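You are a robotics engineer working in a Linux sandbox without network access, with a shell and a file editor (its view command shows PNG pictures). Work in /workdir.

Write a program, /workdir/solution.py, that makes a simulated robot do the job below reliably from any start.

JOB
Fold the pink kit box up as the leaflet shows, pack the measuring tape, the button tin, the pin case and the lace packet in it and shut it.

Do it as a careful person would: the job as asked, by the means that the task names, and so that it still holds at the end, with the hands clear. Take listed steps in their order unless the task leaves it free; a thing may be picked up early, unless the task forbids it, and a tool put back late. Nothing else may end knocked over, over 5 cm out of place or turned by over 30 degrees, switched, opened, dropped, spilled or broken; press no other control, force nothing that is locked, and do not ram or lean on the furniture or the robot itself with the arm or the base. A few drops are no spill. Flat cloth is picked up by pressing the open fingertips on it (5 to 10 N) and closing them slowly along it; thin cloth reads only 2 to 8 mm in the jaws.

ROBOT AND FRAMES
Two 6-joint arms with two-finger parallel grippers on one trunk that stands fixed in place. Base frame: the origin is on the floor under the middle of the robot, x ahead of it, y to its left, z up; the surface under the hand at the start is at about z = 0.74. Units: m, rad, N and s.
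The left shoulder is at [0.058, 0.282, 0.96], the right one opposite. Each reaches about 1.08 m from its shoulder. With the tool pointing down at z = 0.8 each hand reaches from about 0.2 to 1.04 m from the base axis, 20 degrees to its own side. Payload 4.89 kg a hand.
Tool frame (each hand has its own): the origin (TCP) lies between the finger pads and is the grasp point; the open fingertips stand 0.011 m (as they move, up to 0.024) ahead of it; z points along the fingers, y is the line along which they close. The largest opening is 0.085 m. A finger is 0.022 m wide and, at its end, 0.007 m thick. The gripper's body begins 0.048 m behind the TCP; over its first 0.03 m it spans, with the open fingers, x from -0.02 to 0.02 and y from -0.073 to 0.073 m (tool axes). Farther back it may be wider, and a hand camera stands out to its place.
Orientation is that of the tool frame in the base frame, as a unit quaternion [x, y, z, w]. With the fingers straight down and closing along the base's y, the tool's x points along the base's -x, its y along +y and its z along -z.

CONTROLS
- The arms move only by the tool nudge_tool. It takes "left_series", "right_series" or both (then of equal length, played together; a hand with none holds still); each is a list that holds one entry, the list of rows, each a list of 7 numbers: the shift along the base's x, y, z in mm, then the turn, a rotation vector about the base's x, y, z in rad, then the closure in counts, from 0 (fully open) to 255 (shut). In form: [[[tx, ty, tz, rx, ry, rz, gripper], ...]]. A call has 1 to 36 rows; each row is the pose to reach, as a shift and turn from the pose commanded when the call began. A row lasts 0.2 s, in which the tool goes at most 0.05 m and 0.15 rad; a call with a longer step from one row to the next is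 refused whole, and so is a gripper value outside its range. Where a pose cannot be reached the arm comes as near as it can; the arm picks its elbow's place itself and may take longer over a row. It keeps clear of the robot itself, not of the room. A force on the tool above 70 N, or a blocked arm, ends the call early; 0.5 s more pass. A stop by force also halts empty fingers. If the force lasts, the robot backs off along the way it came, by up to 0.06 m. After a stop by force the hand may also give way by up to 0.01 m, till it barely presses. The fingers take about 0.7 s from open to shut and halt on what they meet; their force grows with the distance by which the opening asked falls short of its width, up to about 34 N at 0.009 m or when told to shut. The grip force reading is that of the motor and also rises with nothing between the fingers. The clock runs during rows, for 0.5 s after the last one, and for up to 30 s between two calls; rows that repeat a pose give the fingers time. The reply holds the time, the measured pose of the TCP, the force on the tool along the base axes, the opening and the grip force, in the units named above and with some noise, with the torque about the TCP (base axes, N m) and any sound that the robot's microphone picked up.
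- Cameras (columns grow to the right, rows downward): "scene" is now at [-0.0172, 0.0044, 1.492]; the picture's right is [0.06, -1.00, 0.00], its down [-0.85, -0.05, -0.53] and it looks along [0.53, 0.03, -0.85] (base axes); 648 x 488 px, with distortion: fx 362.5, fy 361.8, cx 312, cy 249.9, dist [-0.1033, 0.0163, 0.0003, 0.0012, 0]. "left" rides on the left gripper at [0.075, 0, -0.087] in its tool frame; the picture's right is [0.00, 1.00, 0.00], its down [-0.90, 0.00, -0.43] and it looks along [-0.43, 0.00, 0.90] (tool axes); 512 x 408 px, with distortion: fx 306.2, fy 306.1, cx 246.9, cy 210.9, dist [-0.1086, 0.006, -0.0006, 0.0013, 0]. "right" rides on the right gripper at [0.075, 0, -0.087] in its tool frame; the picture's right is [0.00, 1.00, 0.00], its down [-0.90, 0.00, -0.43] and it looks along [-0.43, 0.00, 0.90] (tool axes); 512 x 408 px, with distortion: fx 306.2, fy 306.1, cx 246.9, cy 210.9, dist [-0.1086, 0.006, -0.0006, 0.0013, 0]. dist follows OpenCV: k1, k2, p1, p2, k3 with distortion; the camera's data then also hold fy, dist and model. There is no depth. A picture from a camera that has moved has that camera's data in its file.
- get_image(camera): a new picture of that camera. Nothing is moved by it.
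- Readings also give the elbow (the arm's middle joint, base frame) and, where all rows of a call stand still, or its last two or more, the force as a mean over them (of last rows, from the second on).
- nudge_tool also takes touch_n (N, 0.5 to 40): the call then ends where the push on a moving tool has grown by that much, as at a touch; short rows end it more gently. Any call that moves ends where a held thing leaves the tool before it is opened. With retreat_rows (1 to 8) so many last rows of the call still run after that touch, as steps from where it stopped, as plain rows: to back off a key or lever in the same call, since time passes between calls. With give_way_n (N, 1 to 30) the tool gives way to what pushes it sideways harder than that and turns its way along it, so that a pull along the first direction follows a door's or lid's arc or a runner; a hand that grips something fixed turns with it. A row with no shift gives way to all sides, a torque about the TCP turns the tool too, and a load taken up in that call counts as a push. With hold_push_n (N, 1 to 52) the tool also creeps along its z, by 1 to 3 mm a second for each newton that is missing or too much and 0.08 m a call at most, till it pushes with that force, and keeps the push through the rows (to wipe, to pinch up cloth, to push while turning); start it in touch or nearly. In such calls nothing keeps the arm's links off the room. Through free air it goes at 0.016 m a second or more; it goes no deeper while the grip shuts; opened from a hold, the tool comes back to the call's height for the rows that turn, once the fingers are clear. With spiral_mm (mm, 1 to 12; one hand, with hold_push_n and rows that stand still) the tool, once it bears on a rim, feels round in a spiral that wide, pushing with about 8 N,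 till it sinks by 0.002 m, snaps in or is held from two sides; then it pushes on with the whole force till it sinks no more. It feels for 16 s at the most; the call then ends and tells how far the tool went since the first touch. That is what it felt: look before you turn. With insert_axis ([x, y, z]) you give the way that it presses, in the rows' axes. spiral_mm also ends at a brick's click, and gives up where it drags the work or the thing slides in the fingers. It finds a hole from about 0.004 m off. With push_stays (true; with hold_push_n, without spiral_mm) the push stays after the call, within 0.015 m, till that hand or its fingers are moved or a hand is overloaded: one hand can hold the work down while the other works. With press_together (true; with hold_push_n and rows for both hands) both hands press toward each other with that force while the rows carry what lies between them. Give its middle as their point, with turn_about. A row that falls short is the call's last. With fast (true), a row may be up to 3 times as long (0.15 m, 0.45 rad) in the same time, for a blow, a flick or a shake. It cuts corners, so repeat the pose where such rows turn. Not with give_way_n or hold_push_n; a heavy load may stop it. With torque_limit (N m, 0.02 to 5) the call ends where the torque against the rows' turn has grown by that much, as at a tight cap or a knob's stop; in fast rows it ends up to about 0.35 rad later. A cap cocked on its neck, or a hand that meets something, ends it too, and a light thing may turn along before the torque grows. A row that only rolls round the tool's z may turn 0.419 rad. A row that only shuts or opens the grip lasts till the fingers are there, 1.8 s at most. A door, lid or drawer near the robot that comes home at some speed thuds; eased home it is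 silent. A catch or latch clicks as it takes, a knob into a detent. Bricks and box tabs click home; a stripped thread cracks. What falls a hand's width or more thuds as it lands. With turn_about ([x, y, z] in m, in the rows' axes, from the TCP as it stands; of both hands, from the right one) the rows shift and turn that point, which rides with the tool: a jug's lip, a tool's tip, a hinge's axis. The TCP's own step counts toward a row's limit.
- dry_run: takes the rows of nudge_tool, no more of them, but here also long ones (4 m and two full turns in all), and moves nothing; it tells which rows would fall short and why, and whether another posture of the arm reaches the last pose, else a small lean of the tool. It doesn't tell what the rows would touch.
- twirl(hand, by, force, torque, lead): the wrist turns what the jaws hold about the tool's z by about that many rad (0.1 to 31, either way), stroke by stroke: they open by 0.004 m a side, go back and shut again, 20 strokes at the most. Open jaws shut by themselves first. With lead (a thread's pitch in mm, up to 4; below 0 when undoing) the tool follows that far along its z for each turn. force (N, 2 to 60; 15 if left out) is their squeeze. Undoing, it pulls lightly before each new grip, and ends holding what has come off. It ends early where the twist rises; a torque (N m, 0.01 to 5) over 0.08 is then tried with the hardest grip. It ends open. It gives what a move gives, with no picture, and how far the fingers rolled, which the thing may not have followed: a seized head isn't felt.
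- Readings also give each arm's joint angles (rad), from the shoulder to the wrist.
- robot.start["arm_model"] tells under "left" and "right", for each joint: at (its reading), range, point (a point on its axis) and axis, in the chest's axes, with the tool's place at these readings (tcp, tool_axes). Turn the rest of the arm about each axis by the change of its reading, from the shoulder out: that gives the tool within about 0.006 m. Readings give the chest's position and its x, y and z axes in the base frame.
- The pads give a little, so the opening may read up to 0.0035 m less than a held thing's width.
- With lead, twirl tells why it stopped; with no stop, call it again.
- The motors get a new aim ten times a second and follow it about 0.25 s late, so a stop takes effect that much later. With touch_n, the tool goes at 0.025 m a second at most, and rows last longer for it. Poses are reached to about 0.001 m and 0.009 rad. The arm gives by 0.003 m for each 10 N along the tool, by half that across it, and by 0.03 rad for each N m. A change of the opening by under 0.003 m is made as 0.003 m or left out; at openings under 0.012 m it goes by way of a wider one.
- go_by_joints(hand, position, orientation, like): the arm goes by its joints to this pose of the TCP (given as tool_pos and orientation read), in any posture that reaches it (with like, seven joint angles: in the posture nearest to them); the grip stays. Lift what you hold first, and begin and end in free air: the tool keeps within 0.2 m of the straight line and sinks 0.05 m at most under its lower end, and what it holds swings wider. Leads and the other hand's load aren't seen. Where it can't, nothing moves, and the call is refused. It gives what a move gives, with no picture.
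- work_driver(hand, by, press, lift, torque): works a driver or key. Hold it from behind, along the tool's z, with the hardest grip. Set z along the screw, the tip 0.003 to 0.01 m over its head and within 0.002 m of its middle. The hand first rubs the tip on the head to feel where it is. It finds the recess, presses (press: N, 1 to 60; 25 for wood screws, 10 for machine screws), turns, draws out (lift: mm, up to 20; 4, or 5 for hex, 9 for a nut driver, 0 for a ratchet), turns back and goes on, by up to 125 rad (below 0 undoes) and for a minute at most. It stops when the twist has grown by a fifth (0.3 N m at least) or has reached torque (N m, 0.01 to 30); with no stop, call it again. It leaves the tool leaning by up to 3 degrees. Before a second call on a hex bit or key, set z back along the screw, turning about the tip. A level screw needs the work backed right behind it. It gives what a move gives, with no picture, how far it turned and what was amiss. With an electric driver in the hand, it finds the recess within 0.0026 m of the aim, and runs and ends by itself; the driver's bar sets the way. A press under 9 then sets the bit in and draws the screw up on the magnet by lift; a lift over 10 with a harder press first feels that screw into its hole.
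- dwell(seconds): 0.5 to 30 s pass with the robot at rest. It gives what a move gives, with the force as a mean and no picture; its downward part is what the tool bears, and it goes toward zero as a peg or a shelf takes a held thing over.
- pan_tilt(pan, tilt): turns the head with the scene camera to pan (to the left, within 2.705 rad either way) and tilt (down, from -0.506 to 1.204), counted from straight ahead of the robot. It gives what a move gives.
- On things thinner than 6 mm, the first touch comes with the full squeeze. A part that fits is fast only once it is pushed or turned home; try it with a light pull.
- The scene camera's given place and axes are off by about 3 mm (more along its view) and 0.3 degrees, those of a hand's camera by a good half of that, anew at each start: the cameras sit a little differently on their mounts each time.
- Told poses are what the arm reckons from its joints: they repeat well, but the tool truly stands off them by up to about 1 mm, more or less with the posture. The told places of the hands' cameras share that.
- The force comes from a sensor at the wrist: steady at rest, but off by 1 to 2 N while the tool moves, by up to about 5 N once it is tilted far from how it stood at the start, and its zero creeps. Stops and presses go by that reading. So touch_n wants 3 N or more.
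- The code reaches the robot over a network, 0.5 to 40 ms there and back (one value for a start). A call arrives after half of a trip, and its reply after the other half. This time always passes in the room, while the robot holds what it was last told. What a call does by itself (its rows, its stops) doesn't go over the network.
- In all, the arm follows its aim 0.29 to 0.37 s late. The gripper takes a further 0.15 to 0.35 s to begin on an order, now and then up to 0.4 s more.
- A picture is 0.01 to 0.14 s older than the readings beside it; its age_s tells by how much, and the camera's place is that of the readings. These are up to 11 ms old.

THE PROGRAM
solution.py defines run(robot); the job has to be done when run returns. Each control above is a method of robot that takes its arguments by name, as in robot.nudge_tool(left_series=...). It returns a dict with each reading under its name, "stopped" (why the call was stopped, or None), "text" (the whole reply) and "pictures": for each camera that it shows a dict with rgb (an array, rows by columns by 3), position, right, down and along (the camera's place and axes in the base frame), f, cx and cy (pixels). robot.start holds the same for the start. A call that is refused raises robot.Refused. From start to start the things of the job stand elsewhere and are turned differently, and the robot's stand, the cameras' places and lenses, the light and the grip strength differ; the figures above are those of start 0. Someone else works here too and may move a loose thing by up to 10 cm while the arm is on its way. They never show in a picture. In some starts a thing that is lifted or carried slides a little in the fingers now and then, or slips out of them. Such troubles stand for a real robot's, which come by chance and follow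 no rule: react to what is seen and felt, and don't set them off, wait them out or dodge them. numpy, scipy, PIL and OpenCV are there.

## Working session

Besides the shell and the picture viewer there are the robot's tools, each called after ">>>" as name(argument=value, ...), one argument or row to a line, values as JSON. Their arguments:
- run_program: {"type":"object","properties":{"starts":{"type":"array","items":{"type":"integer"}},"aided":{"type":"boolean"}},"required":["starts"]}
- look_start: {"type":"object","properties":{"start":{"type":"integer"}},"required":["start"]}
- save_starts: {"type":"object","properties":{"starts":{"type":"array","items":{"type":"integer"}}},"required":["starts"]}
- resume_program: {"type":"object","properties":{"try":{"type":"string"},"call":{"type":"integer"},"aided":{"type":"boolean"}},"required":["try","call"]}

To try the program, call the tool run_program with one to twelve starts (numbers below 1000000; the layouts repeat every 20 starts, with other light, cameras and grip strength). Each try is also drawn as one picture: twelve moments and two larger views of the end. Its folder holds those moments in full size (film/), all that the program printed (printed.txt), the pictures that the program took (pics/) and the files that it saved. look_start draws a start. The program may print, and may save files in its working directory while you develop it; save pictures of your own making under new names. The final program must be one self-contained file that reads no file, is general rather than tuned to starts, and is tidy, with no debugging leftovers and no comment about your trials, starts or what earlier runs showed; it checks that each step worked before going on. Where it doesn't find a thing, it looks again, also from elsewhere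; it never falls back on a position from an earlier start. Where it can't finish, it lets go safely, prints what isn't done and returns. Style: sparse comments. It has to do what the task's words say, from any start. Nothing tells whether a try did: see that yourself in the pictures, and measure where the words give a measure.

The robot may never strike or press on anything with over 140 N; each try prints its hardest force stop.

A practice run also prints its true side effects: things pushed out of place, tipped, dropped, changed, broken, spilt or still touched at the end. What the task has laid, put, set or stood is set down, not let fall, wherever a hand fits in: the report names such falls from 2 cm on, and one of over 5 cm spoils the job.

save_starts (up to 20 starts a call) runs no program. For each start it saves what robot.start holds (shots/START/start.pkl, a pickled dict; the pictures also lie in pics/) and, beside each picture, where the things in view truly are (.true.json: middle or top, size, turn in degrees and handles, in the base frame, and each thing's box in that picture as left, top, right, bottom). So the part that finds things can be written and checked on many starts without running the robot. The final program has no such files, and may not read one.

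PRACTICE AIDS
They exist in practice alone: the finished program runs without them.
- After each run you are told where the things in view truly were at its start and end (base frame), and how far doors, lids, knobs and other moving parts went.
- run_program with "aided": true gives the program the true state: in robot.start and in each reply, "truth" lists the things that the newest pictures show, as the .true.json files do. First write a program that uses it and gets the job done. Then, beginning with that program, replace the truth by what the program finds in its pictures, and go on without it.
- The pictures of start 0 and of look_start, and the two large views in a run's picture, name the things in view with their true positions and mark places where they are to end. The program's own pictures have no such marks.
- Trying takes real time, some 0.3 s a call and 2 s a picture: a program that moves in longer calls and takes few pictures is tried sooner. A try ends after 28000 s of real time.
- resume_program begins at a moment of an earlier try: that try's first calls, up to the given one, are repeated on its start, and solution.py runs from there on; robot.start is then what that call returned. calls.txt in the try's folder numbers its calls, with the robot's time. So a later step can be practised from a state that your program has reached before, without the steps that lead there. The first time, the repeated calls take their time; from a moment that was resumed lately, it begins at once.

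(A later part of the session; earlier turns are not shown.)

View /workdir/runs/070_start75/film.png

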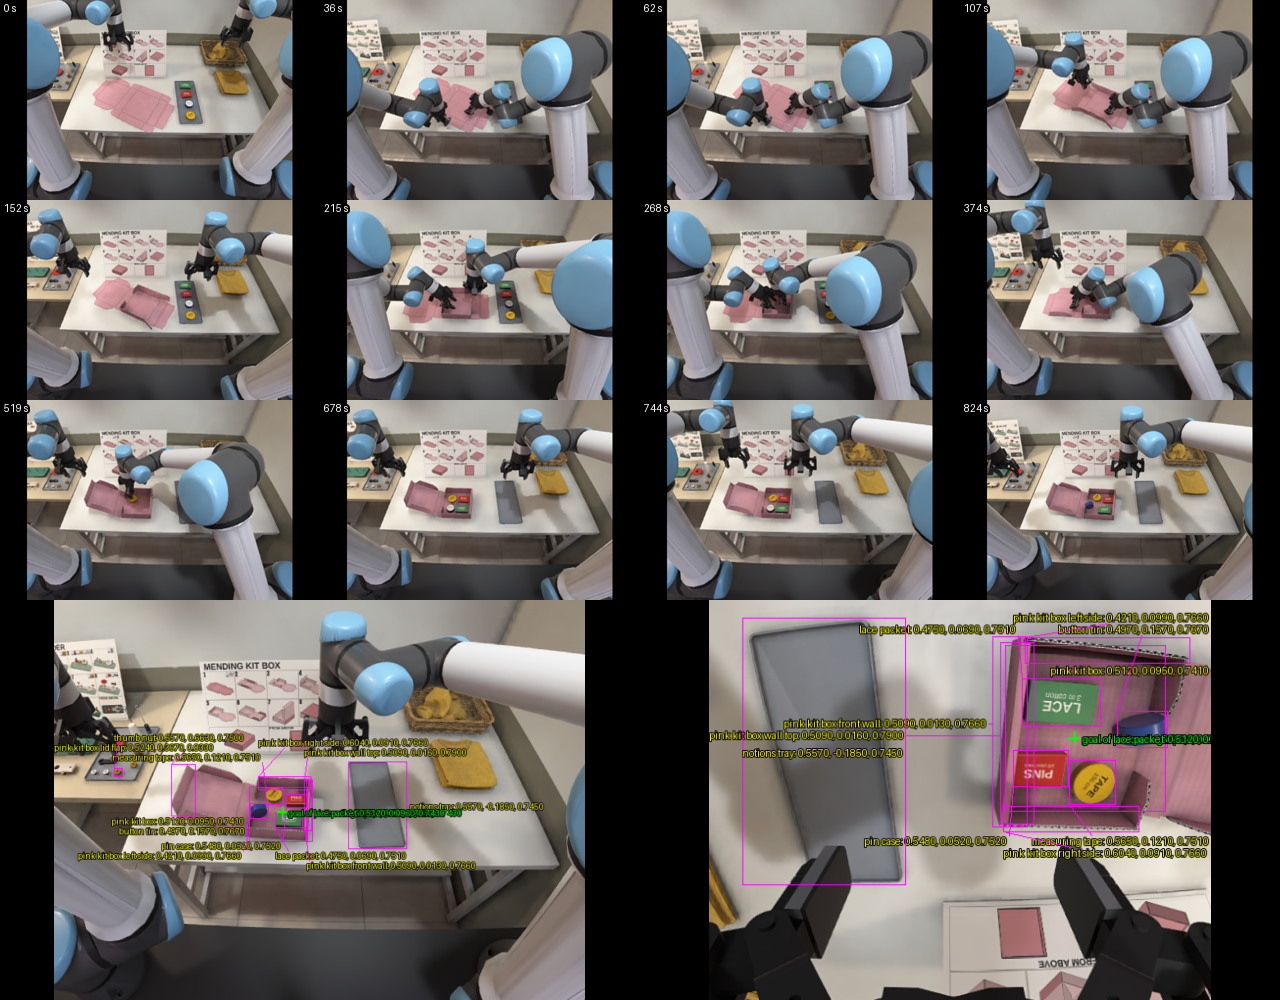

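```bash
cd /workdir && wc -l src/*.py && cat src/a_base.py src/b_vision.py
```

```text
  120 src/a_base.py
  196 src/b_vision.py
  157 src/c_find.py
  204 src/d_arms.py
  128 src/e_plan.py
  614 src/f_job.py
  118 src/z_dev.py
 1537 total
"""Folds the pink kit box as the leaflet shows, packs the four notions and shuts the lid.

Lengths are in mm and angles in degrees. Heights count from the table top. The box frame has its
origin in the middle of the box's floor, y toward the lid and x across.
"""
import copy
import re
from collections import namedtuple
from functools import partial

import cv2
import numpy as np
from scipy.optimize import least_squares
from scipy.spatial import ConvexHull
from scipy.spatial.transform import Rotation

TABLE = np.array([0.0, 0.0, 740.0])
UP = np.array([0.0, 0.0, 1.0])
CARD = 3.0
HANDS = ("left", "right")
OTHER = {"left": "right", "right": "left"}


class Failed(Exception):
    """A step can't be finished."""


class Stopped(Exception):
    """A move ended before its goal; the step may be tried again."""


def turn(axis, angle):
    return Rotation.from_euler(axis, angle, degrees=True)


def cos_sin(angle):
    return np.cos(np.radians(angle)), np.sin(np.radians(angle))


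def unit(vector):
    return np.asarray(vector, float) / np.linalg.norm(vector)


def placed(pose, points):
    """Table x, y of points given in the frame of pose (x, y, yaw); pose may be an array of poses."""
    pose, points = np.asarray(pose, float)[..., None, :], np.asarray(points, float)
    c, s = cos_sin(pose[..., 2])
    return np.stack([pose[..., 0] + c * points[..., 0] - s * points[..., 1],
                     pose[..., 1] + s * points[..., 0] + c * points[..., 1]], -1)


def relative(pose, points):
    """Inverse of placed, for one pose."""
    c, s = cos_sin(pose[2])
    return (np.asarray(points, float)[..., :2] - pose[:2]) @ np.array([[c, -s], [s, c]])


def rectangle(width, length):
    return np.array([(1, 1), (-1, 1), (-1, -1), (1, -1)]) * [width / 2, length / 2]


def wrapped(angle, period=360):
    return (angle + period / 2) % period - period / 2


# ---------------------------------------------------------------- the blank

Panel = namedtuple("Panel", "parent hinge outward outline")
SIDE = {-1: "near side", 1: "far side"}
WING = {-1: "near wing", 1: "far wing"}
EAR = {(x, y): f"{SIDE[x][:-5]} {end} ear" for x in SIDE for y, end in ((-1, "front"), (1, "back"))}
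ARCHED = {"wall top": 55, "inner wall": 35}


def blank_panels():
    def strip(parent, y0, y1, half0, half1):
        outline = [(half0, y0), (half1, y1), (-half1, y1), (-half0, y0)]
        return Panel(parent, (0, y0), (0, np.sign(y1 - y0)), np.array(outline, float))

    panels = {
        "floor": strip(None, -81.5, 81.5, 91.5, 91.5),
        "front wall": strip("floor", -81.5, -129.5, 92, 92),
        "wall top": strip("front wall", -129.5, -137, 87.5, 87.5),
        "inner wall": strip("wall top", -137, -182.5, 87.5, 85.5),
        "back wall": strip("floor", 81.5, 130, 90, 90),
        "lid": strip("back wall", 130, 283, 87.5, 87.5),
        "flap": strip("lid", 283, 323, 82, 72),
    }
    side = np.array([(91.5, -78), (139.5, -78), (139.5, 78), (91.5, 78)])
    ear = np.array([(94, 78), (137.5, 78), (137.5, 118), (127, 136), (94, 136)])
    wing = np.array([(87.5, 135), (100, 143), (111, 153), (120, 166), (127.5, 181), (127.5, 262), (87.5, 277)])
    for x in SIDE:
        panels[SIDE[x]] = Panel("floor", (91.5 * x, 0), (x, 0), side * [x, 1])
        panels[WING[x]] = Panel("lid", (87.5 * x, 0), (x, 0), wing * [x, 1])
        for y in (-1, 1):
            panels[EAR[x, y]] = Panel(SIDE[x], (0, 78 * y), (0, y), ear * [x, y])
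    return panels


PANELS = blank_panels()


def folded(pose, angles):
    """Corners of each panel's middle plane, and its normal, in table axes."""
    frames, shapes = {}, {}
    for name, panel in PANELS.items():
        if panel.parent is None:
            c, s = cos_sin(pose[2])
            frames[name] = np.array([[c, -s, 0], [s, c, 0], [0, 0, 1]]), np.array([pose[0], pose[1], CARD / 2])
        else:
            axes, origin = frames[panel.parent]
            hinge = np.array([*panel.hinge, 0.0])
            axis = np.array([panel.outward[1], -panel.outward[0], 0.0])
            fold = cv2.Rodrigues(axis * np.radians(angles.get(name, 0)))[0]
            frames[name] = axes @ fold, origin + axes @ (hinge - fold @ hinge)
        axes, origin = frames[name]
        shapes[name] = panel.outline @ axes[:, :2].T + origin, axes[:, 2]
    return shapes


# ---------------------------------------------------------------- seeing

class View:
    """One picture, with its camera's geometry and its colours taken relative to the table's white."""

    def __init__(self, picture):
        self.eye = np.array(picture["position"]) * 1000 - TABLE
        self.axes = np.array([picture["right"], picture["down"], picture["along"]], float)
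        self.focal = np.array([picture["f"], picture.get("fy", picture["f"])], float)
        self.centre = np.array([picture["cx"], picture["cy"]], float)
        self.dist = np.array(picture.get("dist", np.zeros(5)), float)
        rgb = cv2.GaussianBlur(picture["rgb"].astype(np.float32), (0, 0), 0.7) + 4
        white = self.white(rgb)
        self.size, self.rgb, self.glaring = rgb.shape[:2], rgb / white, rgb[..., 0] > 251
        red, green, blue = np.moveaxis(self.rgb, -1, 0)
        self.bright = self.rgb.max(-1)
        self.red, self.blue = np.log(red / green), np.log(blue / green)
        self.dark = self.bright < 0.3
        self.pink = ((self.red > 0.12) & (self.red + self.blue / 2 > 0.17) & (self.red < 0.85)
                     & (self.blue > self.red / 8 - 0.15) & ~self.dark)
        # Where red is clipped, only the lack of green tells pink from white.
        self.pink |= self.glaring & (np.minimum(blue, 258 / white[1]) > 1.045 * green)

    def white(self, rgb):
        pixels = self.overhead(rgb, (560, 50), 300, 4, 0)[0].reshape(-1, 3)
        pixels = pixels[pixels.min(1) > 0]
        if len(pixels) < 1500:
            pixels = rgb[::3, ::3].reshape(-1, 3)
        pixels = pixels[(pixels.max(1) < 256) & (pixels[:, 1] > np.percentile(pixels[:, 1], 40))]
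        tint = np.log(pixels[:, 0] / pixels[:, 1])
        pixels = pixels[tint < np.percentile(tint[pixels[:, 1] > np.percentile(pixels[:, 1], 80)], 40) + 0.08]
        return np.median(pixels[pixels[:, 1] > np.percentile(pixels[:, 1], 50)], axis=0)

    def remounted(self, mount):
        view = copy.copy(self)
        view.eye, view.axes = self.eye + mount[:3] @ self.axes, cv2.Rodrigues(mount[3:])[0] @ self.axes
        return view

    def pixel(self, points):
        local = (np.asarray(points, float) - self.eye) @ self.axes.T
        x, y = np.moveaxis(local[..., :2] / np.maximum(local[..., 2:], 1.0), -1, 0)
        k1, k2, p1, p2, k3 = self.dist
        r2 = np.minimum(x * x + y * y, 2.2)
        gain = 1 + k1 * r2 + k2 * r2 ** 2 + k3 * r2 ** 3
        bent = [x * gain + 2 * p1 * x * y + p2 * (r2 + 2 * x * x), y * gain + p1 * (r2 + 2 * y * y) + 2 * p2 * x * y]
        return np.clip(np.stack(bent, -1) * self.focal + self.centre, -3000, 3000)

    def point(self, pixels, height):
        """Where the rays of these pixels reach a height."""
        matrix = np.array([[self.focal[0], 0, self.centre[0]], [0, self.focal[1], self.centre[1]], [0, 0, 1]])
        flat = cv2.undistortPoints(np.asarray(pixels, float).reshape(-1, 1, 2), matrix, self.dist)[:, 0]
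        rays = np.c_[flat, np.ones(len(flat))] @ self.axes
        return self.eye + rays * ((height - self.eye[2]) / rays[:, 2:])

    @staticmethod
    def sample(layer, pixels):
        return cv2.remap(layer.astype(np.float32), pixels.astype(np.float32), None, cv2.INTER_LINEAR)

    def overhead(self, layer, centre, reach, cell, height):
        """A layer as seen from straight above: rows run along x, columns along y. Returns it and its corner."""
        corner = np.asarray(centre[:2], float) - reach
        steps = np.arange(0, 2 * reach + cell / 2, cell)
        x, y = np.meshgrid(corner[0] + steps, corner[1] + steps, indexing="ij")
        return self.sample(layer, self.pixel(np.stack([x, y, np.full_like(x, height)], -1))), corner

    def faces(self, pose, angles):
        """Corners of the face that each panel turns to the camera."""
        return [corners + normal * np.sign(normal @ (self.eye - corners[0])) * CARD / 2
                for corners, normal in folded(pose, angles).values()]

    def silhouette(self, pose, angles):
        polygons = []
        for corners in self.faces(pose, angles):
            between = (corners + np.roll(corners, -1, 0)) / 2
            polygons.append(self.pixel(np.stack([corners, between], 1).reshape(-1, 3)))
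        return painted(self.size, polygons)

    def evidence(self):
        """+1 for card, -1 for background, 0 where a black gripper may hide either."""
        return np.where(self.pink, 1, np.where(self.dark, 0, -1)).astype(np.float32)


def painted(size, polygons):
    mask = np.zeros(size, np.uint8)
    for polygon in polygons:
        cv2.fillPoly(mask, [np.round(polygon * 16).astype(np.int32)], 1, shift=4)
    return mask


def best_match(layer, corner, cell, yaws, template):
    """Pose and score of the best place for template(yaw), a square array centred on the thing."""
    best = (-np.inf, None)
    for yaw in yaws:
        stamp = template(yaw)
        _, score, _, (column, row) = cv2.minMaxLoc(cv2.matchTemplate(layer, stamp, cv2.TM_CCORR))
        if score > best[0]:
            best = score, np.array([*(corner + cell * (np.array([row, column]) + len(stamp) // 2)), yaw])
    return best[1], best[0]


def stamp_of(polygons, reach, cell):
    half = int(reach / cell)
    return painted((2 * half + 1,) * 2, [p[:, ::-1] / cell + half for p in polygons]).astype(np.float32)


def search_box(view, guess, angles, shift, swing):
    """Coarse pose of the box within shift and swing of a guess."""
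    cell, reach = 4, 352

    def template(yaw):
        shadows = [(view.eye + (c - view.eye) * view.eye[2] / (view.eye[2] - c[:, 2:]))[:, :2] - guess[:2]
                   for c in view.faces([*guess[:2], yaw], angles)]
        return stamp_of(shadows, reach, cell)

    layer, corner = view.overhead(view.evidence(), guess, reach + shift, cell, 0)
    return best_match(layer, corner, cell, guess[2] + np.arange(-swing, swing + 1, 2.0), template)[0]


def search_angle(view, pose, angles, name):
    """Coarse angle of one crease; where the picture can't tell, the expected one."""
    evidence, trials = view.evidence(), angles[name] + np.arange(-120, 61, 4.0)
    trials = trials[trials > -4]
    scores = [(evidence * view.silhouette(pose, {**angles, name: a})).sum() - 2 * abs(a - angles[name]) for a in trials]
    return trials[np.argmax(scores)]


def outline_edges(view, pose, angles, span):
    """Samples of the box's outline: their weights on the panels' corners, normals and measured pixels."""
    faces = view.faces(pose, angles)
    corners, weights, along, first = np.vstack(faces), [], [], 0
    for face in faces:
        for i in range(len(face)):
            a, b = first + i, first + (i + 1) % len(face)
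            count = int(np.linalg.norm(corners[b] - corners[a]) / 6)
            for share in (np.arange(count) + 0.5) / max(count, 1):
                weights.append(np.zeros(len(corners)))
                weights[-1][[a, b]] = 1 - share, share
                along.append(unit(corners[b] - corners[a]))
        first += len(face)
    weights = np.array(weights)
    pixels = view.pixel(weights @ corners)
    tangents = view.pixel(weights @ corners + along) - pixels
    normals = tangents[:, ::-1] * [1, -1] / (np.linalg.norm(tangents, axis=1, keepdims=True) + 1e-9)
    mask = view.silhouette(pose, angles)
    sides = view.sample(mask, pixels[:, None] + normals[:, None] * np.array([-3.5, -2, 2, 3.5])[:, None])
    drop = sides[:, :2].mean(1) - sides[:, 2:].mean(1)
    keep = (abs(drop) > 0.9) & np.all((pixels > 8) & (pixels < np.array(view.size[::-1]) - 8), axis=1)
    if not keep.any():
        return weights[keep], normals[keep], pixels[keep]
    weights, pixels, normals = weights[keep], pixels[keep], normals[keep] * np.sign(drop[keep, None])

    steps = np.arange(-span - 3, span + 3.1, 0.5)
    line = pixels[:, None] + normals[:, None] * steps[:, None]
    tint, pink, dark = (view.sample(x, line) for x in (view.rgb[..., 0] - view.rgb[..., 1], view.pink, view.dark))
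    valid = (pink[:, :-12] > 0.9) & (pink[:, 12:] < 0.1) & (dark[:, 12:] < 0.1)
    slope = np.maximum(tint[:, :-1] - tint[:, 1:], 0) ** 2
    middle = np.argmax(valid * (tint[:, 4:-8] - tint[:, 8:-4]) / (1 + (steps[6:-6] / span) ** 2), axis=1)
    window = middle[:, None] + np.arange(2, 10)
    mass = np.take_along_axis(slope, window, 1) + 1e-12
    offset = (mass * (steps[window] + 0.25)).sum(1) / mass.sum(1)
    found = valid.any(1)
    return weights[found], normals[found], (pixels + normals * offset[:, None])[found]


def fit_box(view, pose, angles, slack):
    """Fits pose and the creases in slack (name: how far it may be off) to the outline in the picture.

    Returns pose, angles and the number of outline samples that agree, 6 mm of outline each.
    """
    names = list(slack)
    prior = np.array([*pose, *(angles[name] for name in names)], float)
    spread = np.array([10, 10, 4, *slack.values()], float)
    state, agreeing = prior.copy(), 0

    def unpack(values):
        return values[:3], {**angles, **dict(zip(names, values[3:]))}

    for span, scale in ((9, 4), (6, 2), (4, 1), (3, 0.7)):
        weights, normals, seen = outline_edges(view, *unpack(state), span)
        if len(seen) < 10:
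            return pose, angles, 0

        def misses(values):
            return ((view.pixel(weights @ np.vstack(view.faces(*unpack(values)))) - seen) * normals).sum(1)

        miss = misses(state)
        jacobian = np.stack([(misses(state + 0.05 * e) - miss) / 0.05 for e in np.eye(len(state))], 1)
        step = np.zeros(len(state))
        for _ in range(6):
            trust = 1 / (1 + ((miss + jacobian @ step) / scale) ** 2) ** 2 / 2
            normal = jacobian.T @ (trust[:, None] * jacobian) + np.diag(spread ** -2)
            step = -np.linalg.solve(normal, jacobian.T @ (trust * miss) + (state - prior) / spread ** 2)
        state, agreeing = state + step, int((abs(miss + jacobian @ step) < 1.2).sum())
    return (*unpack(state), agreeing)
```

```bash
cd /workdir && cat src/f_job.py
```

```text
# ---------------------------------------------------------------- the job

class Job:
    def __init__(self, robot):
        self.robot, self.arms, self.room = robot, Arms(robot), None
        self.mounts = dict.fromkeys((*HANDS, "scene"), np.zeros(6))
        self.angles, self.slack, self.unsure, self.heights = {}, {}, [], {}
        self.held, self.tries = None, 0
        self.todo = ["first side", "second side", "back ears", "front ears", "front wall", "near wing", "far wing",
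                     "flap", "raise lid", *(item.name for item in ITEMS), "shut lid"]

    @property
    def pose(self):
        return self.arms.frame

    # -- looking

    def view(self, camera):
        return View(self.robot.get_image(camera=camera)["pictures"][camera]).remounted(self.mounts[camera])

    def expect(self, name, angle, slack):
        self.angles[name], self.slack[name] = angle, slack
        self.unsure += [name] * (name not in self.unsure)

    def locate(self, view, shift=128):
        """Updates the box's pose and crease angles from a picture; tells whether it was found."""
        pose, angles = search_box(view, self.pose, self.angles, shift, 30), dict(self.angles)
        for name in self.unsure:
            angles[name] = search_angle(view, pose, angles, name)
        if self.unsure:
            pose = search_box(view, pose, angles, 16, 4)
        pose, angles, agreeing = fit_box(view, pose, angles, self.slack)
        if agreeing < 25:
            return False
        self.arms.frame, self.angles, self.unsure = pose, angles, []
        return True

    def look(self, hand, y, **viewpoint):
        """Finds the box with a hand's camera, from above its point (0, y)."""
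        for attempt in range(3):
            before = self.pose
            self.arms.move({hand: [self.risen(hand), camera_over(y, **viewpoint)]}, wait=1, roughly=True)
            if not self.locate(self.view(hand)):
                self.withdraw()
                self.locate(self.view("scene"), 280)
            elif np.linalg.norm(self.pose[:2] - before[:2]) < 25 or self.held:
                return
        raise Stopped("the box can't be made out")

    def confirm(self, camera, leeway):
        """Refines the box's pose while the other hand hides part of it; in the end a free look counts more."""
        pose, angles = self.pose, self.angles
        if not self.locate(self.view(camera)) or np.linalg.norm(self.pose[:2] - pose[:2]) > leeway:
            if self.tries < 3:
                raise Stopped("the box isn't where it was")
            self.arms.frame, self.angles = pose, angles

    def survey(self):
        """Finds the blank and all around it, and corrects the cameras' mounts on the blank."""
        view = View(self.robot.start["pictures"]["scene"])
        for pan, tilt in ((0.1, 1.0), (0.3, 0.9), (-0.1, 1.1), (None, None)):
            pose, _, agreeing = fit_box(view, search_box(view, np.array([470.0, 130, 0]), {}, 280, 80), {}, {})
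            if agreeing > 120 and all(find(view) is not None for find in (find_leaflet, find_tray, find_table_edge)):
                break
            if pan is None:
                raise Failed("the blank, the leaflet or the tray isn't to be seen")
            self.arms.move({hand: [Aim(np.array([500, y, 330]), DOWN, WIDEST)] for hand, y in zip(HANDS, (620, -560))})
            self.robot.pan_tilt(pan=pan, tilt=tilt)
            view = self.view("scene")
        self.arms.frame = pose
        for _ in range(3):
            views = []
            for hand, y, yaws in (("right", -10, (0, 80)), ("left", 60, (-70, 70, 0))):
                self.withdraw(OTHER[hand])
                for yaw in yaws:
                    self.arms.move({hand: [camera_over(y, yaw)]}, wait=1, roughly=True)
                    views.append((hand, self.view(hand)))
            mounts = self.locate(views[-1][1]) and calibrate(views, self.pose)
            if mounts:
                self.mounts.update(mounts)
                self.locate(views[-1][1].remounted(mounts["left"]))
                break
        offset = self.pose[:2] - pose[:2]
        if np.linalg.norm(offset) < 20:
            self.mounts["scene"] = np.r_[view.axes[:, :2] @ offset, 0, 0, 0]
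        view = view.remounted(self.mounts["scene"])
        self.room = Room(find_leaflet(view), find_tray(view), find_table_edge(view))
        self.room.homes = self.note_items(view, 280)

    def note_items(self, view, shift):
        seen = {item: find_item(view, item, self.room.items.get(item, self.room.tray), shift) for item in ITEMS}
        seen = {item: pose for item, pose in seen.items() if pose is not None}
        self.room.items.update(seen)
        return seen

    # -- hands

    def risen(self, hand):
        tops = [corners[:, 2].max() for corners, _ in folded(self.pose, self.angles).values()]
        return self.arms.risen(hand, max(90, max(tops) + 25 if hand == "left" else 0))

    def withdraw(self, *hands):
        """Lifts the hands off the box and takes them to their own sides."""
        paths = {}
        for hand in hands or HANDS:
            spot = [max(self.pose[0], 470), self.pose[1] + (290 if hand == "left" else -290)]
            aside = Aim(np.array([*relative(self.pose, spot), 250]), turn("z", -self.pose[2]) * DOWN, WIDEST)
            paths[hand] = [self.risen(hand), aside]
            if self.held and self.held[0] == hand:
                self.held = None
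                self.arms.settle(hand)
        self.arms.move(paths, roughly=True)

    def hold(self, hand, y, force=40):
        """Holds the blank down at (0, y) with one hand, while the other's camera finds it."""
        if self.held == (hand, y):
            return
        worker, opening = OTHER[hand], 60 if hand == "right" else 50
        above = y + (70 if worker == "left" else -70)
        self.withdraw()
        self.arms.move({hand: [tips((0, y, 90), LEANING[hand], opening)], worker: [camera_over(above)]}, wait=1)
        self.confirm(worker, 15)
        self.arms.move({hand: [tips((0, y, z), LEANING[hand], opening) for z in (90, 12)]})
        self.held = hand, y
        self.arms.press(hand, force)
        self.confirm(worker, 8)

    def make_room(self, *needs):
        """Slides the box by a standing wall to where the coming steps can be done, if need be."""
        margin = self.room.margin(self.pose, NEEDS[needs[0]])
        if margin >= 8:
            return
        way = self.room.place_for(self.pose, self.angles, [NEEDS[name] for name in needs])
        if way is None or self.room.margin(way[-1], NEEDS[needs[0]]) < margin + 4:
            if margin < -2:
                raise Failed(f"no room for the {needs[0]}")
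            return
        self.withdraw()
        self.look("left", 30)
        if "front wall" not in self.todo:
            spot, rotation = np.array([0, -77.5]), DOWN
        else:
            x = min(SIDE, key=lambda x: abs(self.angles.get(SIDE[x], 0) - 90) + 10 * x)
            spot, rotation = np.array([91.5 * x, 0]), ACROSS["right"]
        if np.linalg.norm(way[0, :2] - self.pose[:2]) > np.linalg.norm(way[1, :2] - way[0, :2]) + 12:
            raise Stopped("the box isn't where it was")
        self.arms.move({"left": [camera_over(250)], "right": [tips((*spot, 150), rotation, 44)]})
        grip = tips((*spot, 18), rotation, 44)
        self.arms.move({"right": [tips((*spot, 90), rotation, 44), grip]})
        self.arms.move({"right": [grip._replace(opening=0)]})
        if self.arms.opening("right") > 14:
            raise Stopped("the wall isn't between the fingers")
        self.arms.move({"right": [Aim(np.array([*relative(self.pose, placed(pose, [spot])[0]), grip.point[2]]),
                                      turn("z", pose[2] - self.pose[2]) * rotation, 0) for pose in way]}, 20, 0.08)
        self.arms.frame = way[-1]
        self.arms.move({"right": [grip._replace(opening=30)]})
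        self.withdraw()
        self.look("left", 60)
        if self.room.margin(self.pose, NEEDS[needs[0]]) < -2:
            raise Stopped("the box didn't come along")

    # -- folding

    def feel_table(self, flap):
        """Height of the table as this hand reckons it, from a touch on the card by the crease."""
        self.arms.move({flap.hand: [flap.aim(4, 80), flap.aim(4, CARD + 4)]})
        for depth in (2.2, 4.2, 6.2):
            self.arms.move({flap.hand: [flap.aim(4, CARD - depth)]}, 1.4)
            if self.arms.force(flap.hand)[2] > 2.5:
                return flap.where(self.arms)[1] - CARD
        raise Stopped("no card under the fingers")

    def lift_edge(self, flap, push=14, top=45):
        """Presses one fingertip against the cut edge, draws the edge up with it, and slips the other under."""
        hand, length, move = flap.hand, flap.length, self.arms.move
        if flap.name in self.heights:
            self.heights[flap.name] -= 0.3
            move({hand: [flap.aim(length + 7, 80)]})
        else:
            self.heights[flap.name] = self.feel_table(flap)
            move({hand: [flap.aim(4, 9), flap.aim(length + 7, 9, -3)]})
        z = self.heights[flap.name] + 1.2
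        for _ in range(2):
            move({hand: [flap.aim(length + 7, z + 2, -3)]})
            move({hand: [flap.aim(length + 7, z, -3)]}, 1)
            depth = 5
            while True:
                move({hand: [flap.aim(length + 3 - depth, z, -3)]}, 1.5)
                pressure = self.arms.force(hand) @ flap.out
                if pressure >= push - 3 or depth >= 14:
                    break
                depth += min(4, (push - pressure) / 2)
            if pressure < 5:
                return
            shift = np.clip(flap.where(self.arms)[0] - 1.5 - length, -4, 4)
            flap.hinge, depth = flap.hinge + shift * flap.out, depth + shift
            edge = length - depth - 0.5
            aims = [flap.aim(edge + 3.5, z, -3, 3.5), *[flap.aim(edge + 3, z, -3, 7)] * 2,
                    flap.aim(edge, z, 0, 7), *[flap.aim(edge, z, 3, 7)] * 2]
            for angle in np.linspace(8, top, 10)[1:]:
                c, s = cos_sin(angle)
                aims.append(flap.aim(length * c - depth - angle / 40, z + length * s - 6.5,
                                     3 * np.clip((36 - angle) / 12, 0, 1), 7 * np.clip((24 - angle) / 16, 0, 1)))
            move({hand: aims})
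            if self.arms.force(hand) @ flap.out > 3:
                return
            move({hand: [flap.aim(length + 7, length * cos_sin(top)[1])]})
        raise Stopped(f"the {flap.name} slips off the fingers")

    def fold(self, flap, peak, dwell, rest, push=14):
        """Folds a flap well past its place, so that it springs back to about the angle rest."""
        hand, start = flap.hand, self.angles.get(flap.name, 0)
        try:
            if start < 60:
                self.lift_edge(flap, push)
            else:
                c, s = cos_sin(min(start, 90))
                self.arms.move({hand: [flap.aim(flap.length * c + 14, z) for z in (80, flap.length * s - 12)]})
                peak += 8 if start > 0.8 * rest else 0
        finally:
            self.expect(flap.name, rest, 6)
        self.arms.move({hand: flap.arc(91, peak)}, 10, wait=dwell)
        self.arms.move({hand: flap.arc(70, peak)[::-2] + [flap.aim(flap.length * cos_sin(rest)[0] + 24, 80)]}, 20)

    def fold_side(self, hand, x):
        toward = 1 if hand == "left" else -1
        self.hold(OTHER[hand], -45 * toward)
        for y in (-1, 1):
            self.angles[EAR[x, y]], self.slack[EAR[x, y]] = -12, 12
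        if self.angles.get(SIDE[x], 0) <= 80:
            self.fold(side_flap(hand, x), 156, 28, 86)
            self.look(hand, 25 * toward)
        if self.angles[SIDE[x]] > 96:
            # The ears can wedge the side where it was bent to.
            self.arms.move({hand: [tips((30 * x, 28 * toward, z), DOWN) for z in (90, 22)]})
            self.expect(SIDE[x], 86, 6)
            self.arms.move({hand: [tips((78 * x, 28 * toward, 22), DOWN)]}, 8)
            self.look(hand, 25 * toward)
        return 80 < self.angles[SIDE[x]] <= 96

    def first_side(self):
        options = [(self.room.margin(self.pose, side_need(hand, x)), hand, x) for hand in HANDS for x in SIDE]
        options.sort(key=lambda option: -min(option[0], 10) - 4 * (option[1] == "left") + option[2]
                     - self.angles.get(SIDE[option[2]], 0))
        for margin, hand, x in options:
            flap, toward = side_flap(hand, x), 1 if hand == "left" else -1
            if margin < 8:
                self.withdraw()
                paths = {hand: [camera_over(25 * toward), flap.aim(55, 80), flap.aim(55, 0), flap.aim(-30, 20)],
                         OTHER[hand]: [tips((0, -45 * toward, z), LEANING[OTHER[hand]], 60) for z in (90, 0)]}
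                if margin < -6 or not self.arms.can_reach(paths):
                    continue
            return self.fold_side(hand, x)
        raise Failed("neither side of the blank can be reached")

    def second_side(self):
        x = min(SIDE, key=lambda x: self.angles.get(SIDE[x], 0))
        self.make_room(SIDE[x], "back ears", "front", "near wing", "far wing", "flap", "lid")
        return self.fold_side("left", x)

    def fold_ears(self, hand, y):
        self.hold(OTHER[hand], -45 if hand == "left" else 15)
        for x in (y, -y):
            if self.angles[EAR[x, y]] > 70:
                continue
            sweep = ear_sweep(x, y, -26, 152)
            self.expect(EAR[x, y], 85, 8)
            self.arms.move({hand: [tips((0, 100 * y, 100), DOWN)]})
            self.arms.move({hand: [sweep[0]._replace(point=sweep[0].point + 60 * UP), *sweep]}, 30, wait=8)
            sweep = ear_sweep(x, y, 152, 65)[::2]
            self.arms.move({hand: [*sweep, sweep[-1]._replace(point=sweep[-1].point + 60 * UP)]}, 30)
            if y < 0:
                # The sweep drags the side outward, and the front wall needs it upright.
                nudge = [tips((x * out, -50, z), DOWN) for out, z in ((116, 70), (116, 32), (101, 32))]
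                self.arms.move({hand: nudge}, 25, wait=2)
                self.arms.move({hand: nudge[1::-1]})
        self.look(hand, 25 if hand == "left" else -55)
        return all(self.angles[EAR[x, y]] > 70 for x in SIDE)

    def back_ears(self):
        self.make_room("back ears", "front", "near wing", "far wing", "flap", "lid")
        return self.fold_ears("left", 1)

    def front_ears(self):
        self.make_room("front", "near wing", "far wing", "flap", "lid")
        return self.fold_ears("right", -1)

    def roll_wall(self, wall):
        """Raises the front wall and rolls its inner half down over the ears."""
        move, start = self.arms.move, self.angles.get("front wall", 0)
        try:
            if "inner wall" in self.angles:
                # Once rolled, the wall springs back to a low arch.
                wall.opening = 0
                move({"right": [wall.aim(105, 120), wall.aim(105, 51), wall.aim(55, 51)]})
                way = (-30, 51), (-40, 46), (-48, 36), (-52, 25)
< truncated lines 297-312 >
...(-53), foot_finger(-59)]}, 3 * step)
        for y in (-85, -87.5, -90, -92.5):
            try:
                self.arms.move({"right": [foot_finger(y)]}, step)
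                if self.arms.force("right")[1] > 18:
                    break
            except Stopped as stop:
                # The foot's snapping over the floor can jolt the other hand off its push.
                if "left hand" not in str(stop):
                    raise
                self.arms.settle("left")
                self.arms.press("left", 40)
        return self.arms.force("right")[1] > 8

    def lock_wall(self, wall):
        """Pushes the rolled wall's foot home and presses on its top, till both tabs have clicked into the floor."""
        move = self.arms.move
        over = [foot_finger(-54, 12), wall.aim(-45, 70), wall.aim(-14.5, 70)]
        move({"right": [wall.aim(-44, 17)]}, 3)
        standing = self.push_foot(1)
        for _ in range(3):
            if not (standing and self.push_foot(2.5)):
                break
            move({"right": [*over, wall.aim(-14.5, 56)]})
            move({"right": [wall.aim(-14.5, 41)]}, 3)
            if self.arms.clicks >= 2:
                return
            move({"right": over[:0:-1] + [wall.aim(-44, 17)]})
        move({"right": over[:2]})

    def front_wall(self):
        self.make_room("front", "near wing", "far wing", "flap", "lid")
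        self.hold("left", 15)
        wall = Flap("right", "front wall", (0, -182), 100.5, ACROSS["right"])
        self.roll_wall(wall)
        self.lock_wall(wall)
        locked = self.arms.clicks >= (2 if self.tries < 3 else 1)
        if locked:
            self.angles.update(dict.fromkeys(("front wall", *ARCHED), 89.5))
        self.look("right", -55)
        if not locked or abs(self.angles["front wall"] - 90) > 8:
            self.angles.update(ARCHED)
            return False
        for name in ("front wall", EAR[-1, -1], EAR[1, -1]):
            self.angles[name] = 89.5
            del self.slack[name]
        return True

    def wing(self, x):
        self.make_room(*(name for name in self.todo if name in WING.values()), "flap", "lid")
        self.hold("right", 160)
        if self.angles.get(WING[x], 0) <= 89:
            self.fold(Flap("left", WING[x], (127.5 * x, 230), 40, DOWN), 170, 20, 95)
            self.look("left", 230)
        return self.angles[WING[x]] > 89

    def lid_flap(self):
        """Folds the flap only part way: its spring against the front wall is what keeps the lid shut."""
        self.make_room("flap", "lid")
        self.hold("right", 205)
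        self.fold(Flap("left", "flap", (0, 323), 40, ACROSS["left"]), 120, 0, 64, 15)
        self.look("left", 275)
        return self.angles["flap"] > 50

    def raise_lid(self):
        """Bends the back wall's crease by swinging the lid up by its flap, then leaves the lid half open."""
        self.make_room("lid")
        self.hold("right", -10, 30)
        move, start = self.arms.move, max(0, self.angles.get("back wall", 0))
        move({"left": [flap_grip(start, 30, 100), flap_grip(start, 30, 45), flap_grip(start, 30)]})
        move({"left": [flap_grip(start)]})
        self.expect("back wall", 29, 6)
        self.slack["lid"], self.angles["lid"] = 4, 0
        try:
            move({"left": [flap_grip(a) for a in (2, 5, 10, 15, 20, 25, 30, 40, 50, 60, 70, 78, 86) if a > start]}, 20)
            move({"left": [flap_grip(a) for a in (75, 65, 55, 45, 38)]}, 35)
        finally:
            move({"left": [self.arms.here("left")._replace(opening=30)]})
        move({"left": [flap_grip(38, 30, 45)]})
        self.look("left", 100, height=400)
        return self.angles["back wall"] > 18

    # -- packing

    def over(self, point, yaw, height, opening):
        """Aim for the right hand with its closing line at a yaw on the table."""
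        return tips((*relative(self.pose, point), height), turn("z", yaw - self.pose[2]) * ACROSS["right"], opening)

    def likely_places(self, item):
        """Where an item was last, then where the head camera suspects it, then all the way from tray to box."""
        if item in self.room.items:
            yield self.room.items[item]
        route = np.linspace(self.room.homes.get(item, self.room.tray), self.pose, 4)
        self.withdraw()
        view = self.view("scene")
        for point, shift in [*((point, 110) for point in route), (route[1], 330)]:
            found = find_item(view, item, point, shift, least=0.3)
            if found is not None and relative(self.room.edge, found)[0] > 0:
                yield found
        yield from route

    def spot_item(self, item):
        """Finds out how an item lies, from two places close above it."""
        for guess in self.likely_places(item):
            for _ in range(3):
                views = []
                for point in placed([*guess[:2], self.pose[2]], [(-55, 30), (55, 30)]):
                    aim = self.over(point, self.pose[2], 118, WIDEST)
                    self.arms.move({"right": [self.risen("right"), aim]}, wait=1, roughly=True)
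                    views.append(self.view("right"))
                    self.note_items(views[-1], 120)
                found = (find_item(view, item, guess, 120, least=0.2) for view in views)
                found = next((pose for pose in found if pose is not None), guess)
                lie = fit_item(views, item, found)
                if lie:
                    found = self.room.items[item] = lie.pose
                if np.linalg.norm(found[:2] - guess[:2]) < 30:
                    if lie:
                        return lie
                    break
                guess = found
        raise Failed(f"the {item.name} isn't to be seen")

    def is_in_box(self, item, lie):
        """Tells whether an item lies on the box's floor or, after several tries, at least under the lid's height."""
        outline = relative(self.pose, placed(lie.pose, item_outline(item)))
        return lie.top < (item.height + 13 if self.tries < 5 else 45) and np.all(abs(outline - [0, 4]) < [94, 82])

    def grip(self, item, lie, yaw, width):
        move, wide = self.arms.move, min(width + 14, WIDEST)
        grasp = self.over(lie.pose, yaw, max(6, lie.height - 7), width)._replace(opening=wide)
        near_box = distance_to(self.pose, (183, 163), lie.pose) < 65
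        heights = 90, max(lie.top + 10, 58 if near_box else 0)
        move({"right": [self.risen("right"), *(self.over(lie.pose, yaw, z, wide) for z in heights)]})
        move({"right": [grasp]}, 5, touch_n=8)
        if self.arms.here("right").point[2] > grasp.point[2] + 7:
            raise Stopped(f"the fingers don't get down beside the {item.name}")
        move({"right": [self.arms.here("right")._replace(opening=width - 9)]})
        if abs(self.arms.opening("right") - width) > 6:
            raise Stopped(f"the {item.name} isn't between the fingers")

    def set_down(self):
        """Lowers what the right hand holds till it touches, and lets go of it."""
        here = self.arms.here("right")
        self.arms.move({"right": [here._replace(point=here.point + (2 - self.arms.tip("right")[2]) * UP)]},
                       3, laden=True, touch_n=4)
        self.arms.move({"right": [self.arms.here("right")._replace(opening=self.arms.opening("right") + 10)]})

    def lay_flat(self, item, lie):
        """Takes an item that leans or stands on edge back to the tray, and tips it flat there."""
        self.grip(item, lie, reachable(lie.yaw), lie.width)
        here, home = self.arms.here("right"), self.room.homes.get(item, self.room.tray)
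        closing = self.arms.measured("right")[1].apply([0, 1, 0])
        tilt = np.degrees(np.arctan2(closing @ np.cross(lie.normal, UP), lie.normal[2]))
        lean = np.clip(tilt, -30, 30)
        upright = self.over(home, reachable(home[2] + 90 * (lie.width > item.width)), 0, 0).rotation
        point = relative(self.pose, home) + upright.apply([0.35 * (tilt - lean), 0, 0])[:2]
        aims = [tips((*point, z), upright * turn("y", lean), here.opening) for z in (105, 55)]
        self.arms.move({"right": [self.arms.risen("right", 105), *aims]}, 25, 0.12, laden=True)
        self.set_down()
        self.room.items[item] = home

    def pack(self, item):
        move = self.arms.move
        self.withdraw(*(HANDS if self.held else ["left"]))
        lie = self.spot_item(item)
        if lie.normal[2] < 0.92 and not self.is_in_box(item, lie):
            self.lay_flat(item, lie)
            lie = self.spot_item(item)
        yaw, width, gap = self.room.grasp_for(item, self.pose)
        if self.is_in_box(item, lie) and (gap < -3 or self.tries > 4):
            self.room.packed.add(item)
            return True
        spot = self.room.spot_for(item, self.pose, width)
        self.grip(item, lie, yaw, width)

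        def above(point, height):
            return tips((*point, height), ACROSS["right"], width)._replace(opening=width - 9)

        here = self.arms.here("right")
        beside = distance_to(np.zeros(3), (183, 163), here.point) > 70 and here.point[1] < -140
        aims = [self.arms.risen("right", 37 if beside else 69)] + ([above((spot[0], -140), 69)] if beside else [])
        move({"right": [*aims, above(spot, 69)]}, 25, 0.12, wait=1, laden=True)
        before = self.pose
        if self.locate(self.view("left")) and np.linalg.norm(self.pose[:2] - before[:2]) > 5:
            move({"right": [above(spot, 69)]}, 25, 0.12, wait=1, laden=True)
        else:
            self.arms.frame = before
        if self.arms.opening("right") < width - 6:
            raise Stopped(f"the {item.name} has slipped out")
        self.room.items[item] = np.array([*placed(self.pose, [spot])[0], self.pose[2] + 90 * (width > item.width)])
        self.set_down()
        if self.is_in_box(item, self.spot_item(item)):
            self.room.packed.add(item)
        return item in self.room.packed

    # -- shutting

    def bring_lid_over(self):
        """The left hand pushes the lid two thirds shut, while the right keeps the box from sliding."""
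        move = self.arms.move
        if self.angles["lid"] < 20:
            behind = (305, 230), (305, 150), (295, 65)
            rise = [lid_finger(84 + 191 * c, 1.5 + 191 * s) for c, s in map(cos_sin, range(20, 81, 10))]
            rise, bend = rise + [on_lid(0, 120)], [on_lid(15, 105), on_lid(30, 90), on_lid(42, 78), on_lid(52)]
        else:
            # A lid that has been bent is limp at its crease, so only a low push raises the back wall.
            behind, rise, bend = ((210, 260), (210, 82)), [lid_finger(110, 82)], [lid_finger(34, 82)]
        move({"left": [lid_finger(y, z) for y, z in behind]})
        move({"right": [flap_finger(-72.5, 100), flap_finger(-72.5, 62)]})
        self.held = "right", -72.5
        self.arms.press("right", 20)
        for name, angle in (("back wall", 46), ("lid", 43), ("flap", 58)):
            self.expect(name, angle, 5)
        move({"left": rise}, 25)
        move({"left": [*bend, on_lid(58)]}, 12)
        self.held = None
        self.arms.settle("right")

    def tuck_flap(self):
        """The left hand lowers the lid and steadies the back wall, while the right guides the flap in."""
        move = self.arms.move
        move({"right": [flap_finger(-110, 75), flap_finger(-115, 115)]})
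        for lid, flap, along in ((62, 35, 34), (64, 60, 30), (66, 80, 29), (66, 100, 28), (69, 115, 27),
                                 (73, 116, 25), (76, 113, 23), (79, 105, 17)):
            move({"left": [on_lid(lid)], "right": [on_flap(lid, flap, along)]}, 8)
        move({"left": [on_lid(83)], "right": [flap_finger(-90, 70)]}, 8)
        move({"left": [on_lid(92)], "right": [flap_finger(-90, 90)]}, 8)
        move({"left": [lid_finger(50, 130), lid_finger(160, 160)], "right": [flap_finger(-140, 120)]})

    def shut_lid(self):
        self.make_room("lid")
        self.withdraw()
        self.look("left", 60, height=400)
        self.bring_lid_over()
        self.tuck_flap()
        self.withdraw()
        self.arms.move({"left": [camera_over(0, height=400)]}, wait=1, roughly=True)
        view = self.view("left")
        if any(find_item(view, item, self.pose, 60) is not None for item in ITEMS):
            return False
        for name, angle in (("back wall", 88), ("lid", 93), ("flap", 86)):
            self.expect(name, angle, 4)
        self.look("left", 0, x=-110, height=260)
        return abs(self.angles["back wall"] - 90) < 10 and self.angles["back wall"] + self.angles["lid"] > 174

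    # -- the whole

    def let_go(self):
        """Sets down what is carried, opens any other grip, and takes the hands clear, a steadying one last."""
        for hand in HANDS:
            self.arms.settle(hand)
        for hand in [OTHER[self.held[0]]] if self.held else HANDS:
            asked, opening = self.arms.aim[hand].opening, self.arms.opening(hand)
            if hand == "right" and opening > max(25, asked + 3):
                self.set_down()
            elif asked < 10:
                self.arms.move({hand: [self.arms.here(hand)._replace(opening=opening + 12)]})
        if self.held:
            self.withdraw(OTHER[self.held[0]])
        self.withdraw()

    def attempt(self, name):
        steps = {"first side": self.first_side, "second side": self.second_side, "back ears": self.back_ears,
                 "front ears": self.front_ears, "front wall": self.front_wall, "flap": self.lid_flap,
                 "raise lid": self.raise_lid, "shut lid": self.shut_lid,
                 **{WING[x]: partial(self.wing, x) for x in WING},
                 **{item.name: partial(self.pack, item) for item in ITEMS}}
        stopped = False
        for self.tries in range(1, 7):
            try:
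                if stopped:
                    self.let_go()
                    self.look("left", 60, height=400)
                stopped = False
                if steps[name]():
                    return
                print(f"{name}: not right yet")
            except (Stopped, self.robot.Refused) as stop:
                print(f"{name}: {stop}")
                stopped = True
        raise Failed(f"{name} keeps going wrong")

    def work(self):
        while self.todo:
            if self.todo[0] == "near wing" and self.room.margin(self.pose, NEEDS["near wing"]) < 8:
                self.todo.sort(key=lambda name: name != "far wing" or self.room.margin(self.pose, NEEDS[name]) < 8)
            self.attempt(self.todo[0])
            self.todo.pop(0)


def run(robot):
    job = Job(robot)
    try:
        job.survey()
        job.work()
        print("The box is folded, packed and shut.")
    except (Failed, Stopped, robot.Refused) as trouble:
        print(f"Stopped: {trouble}. Not done: {', '.join(job.todo)}.")
    try:
        job.let_go()
    except (Stopped, robot.Refused) as trouble:
        print(f"The hands couldn't be taken clear: {trouble}")
```

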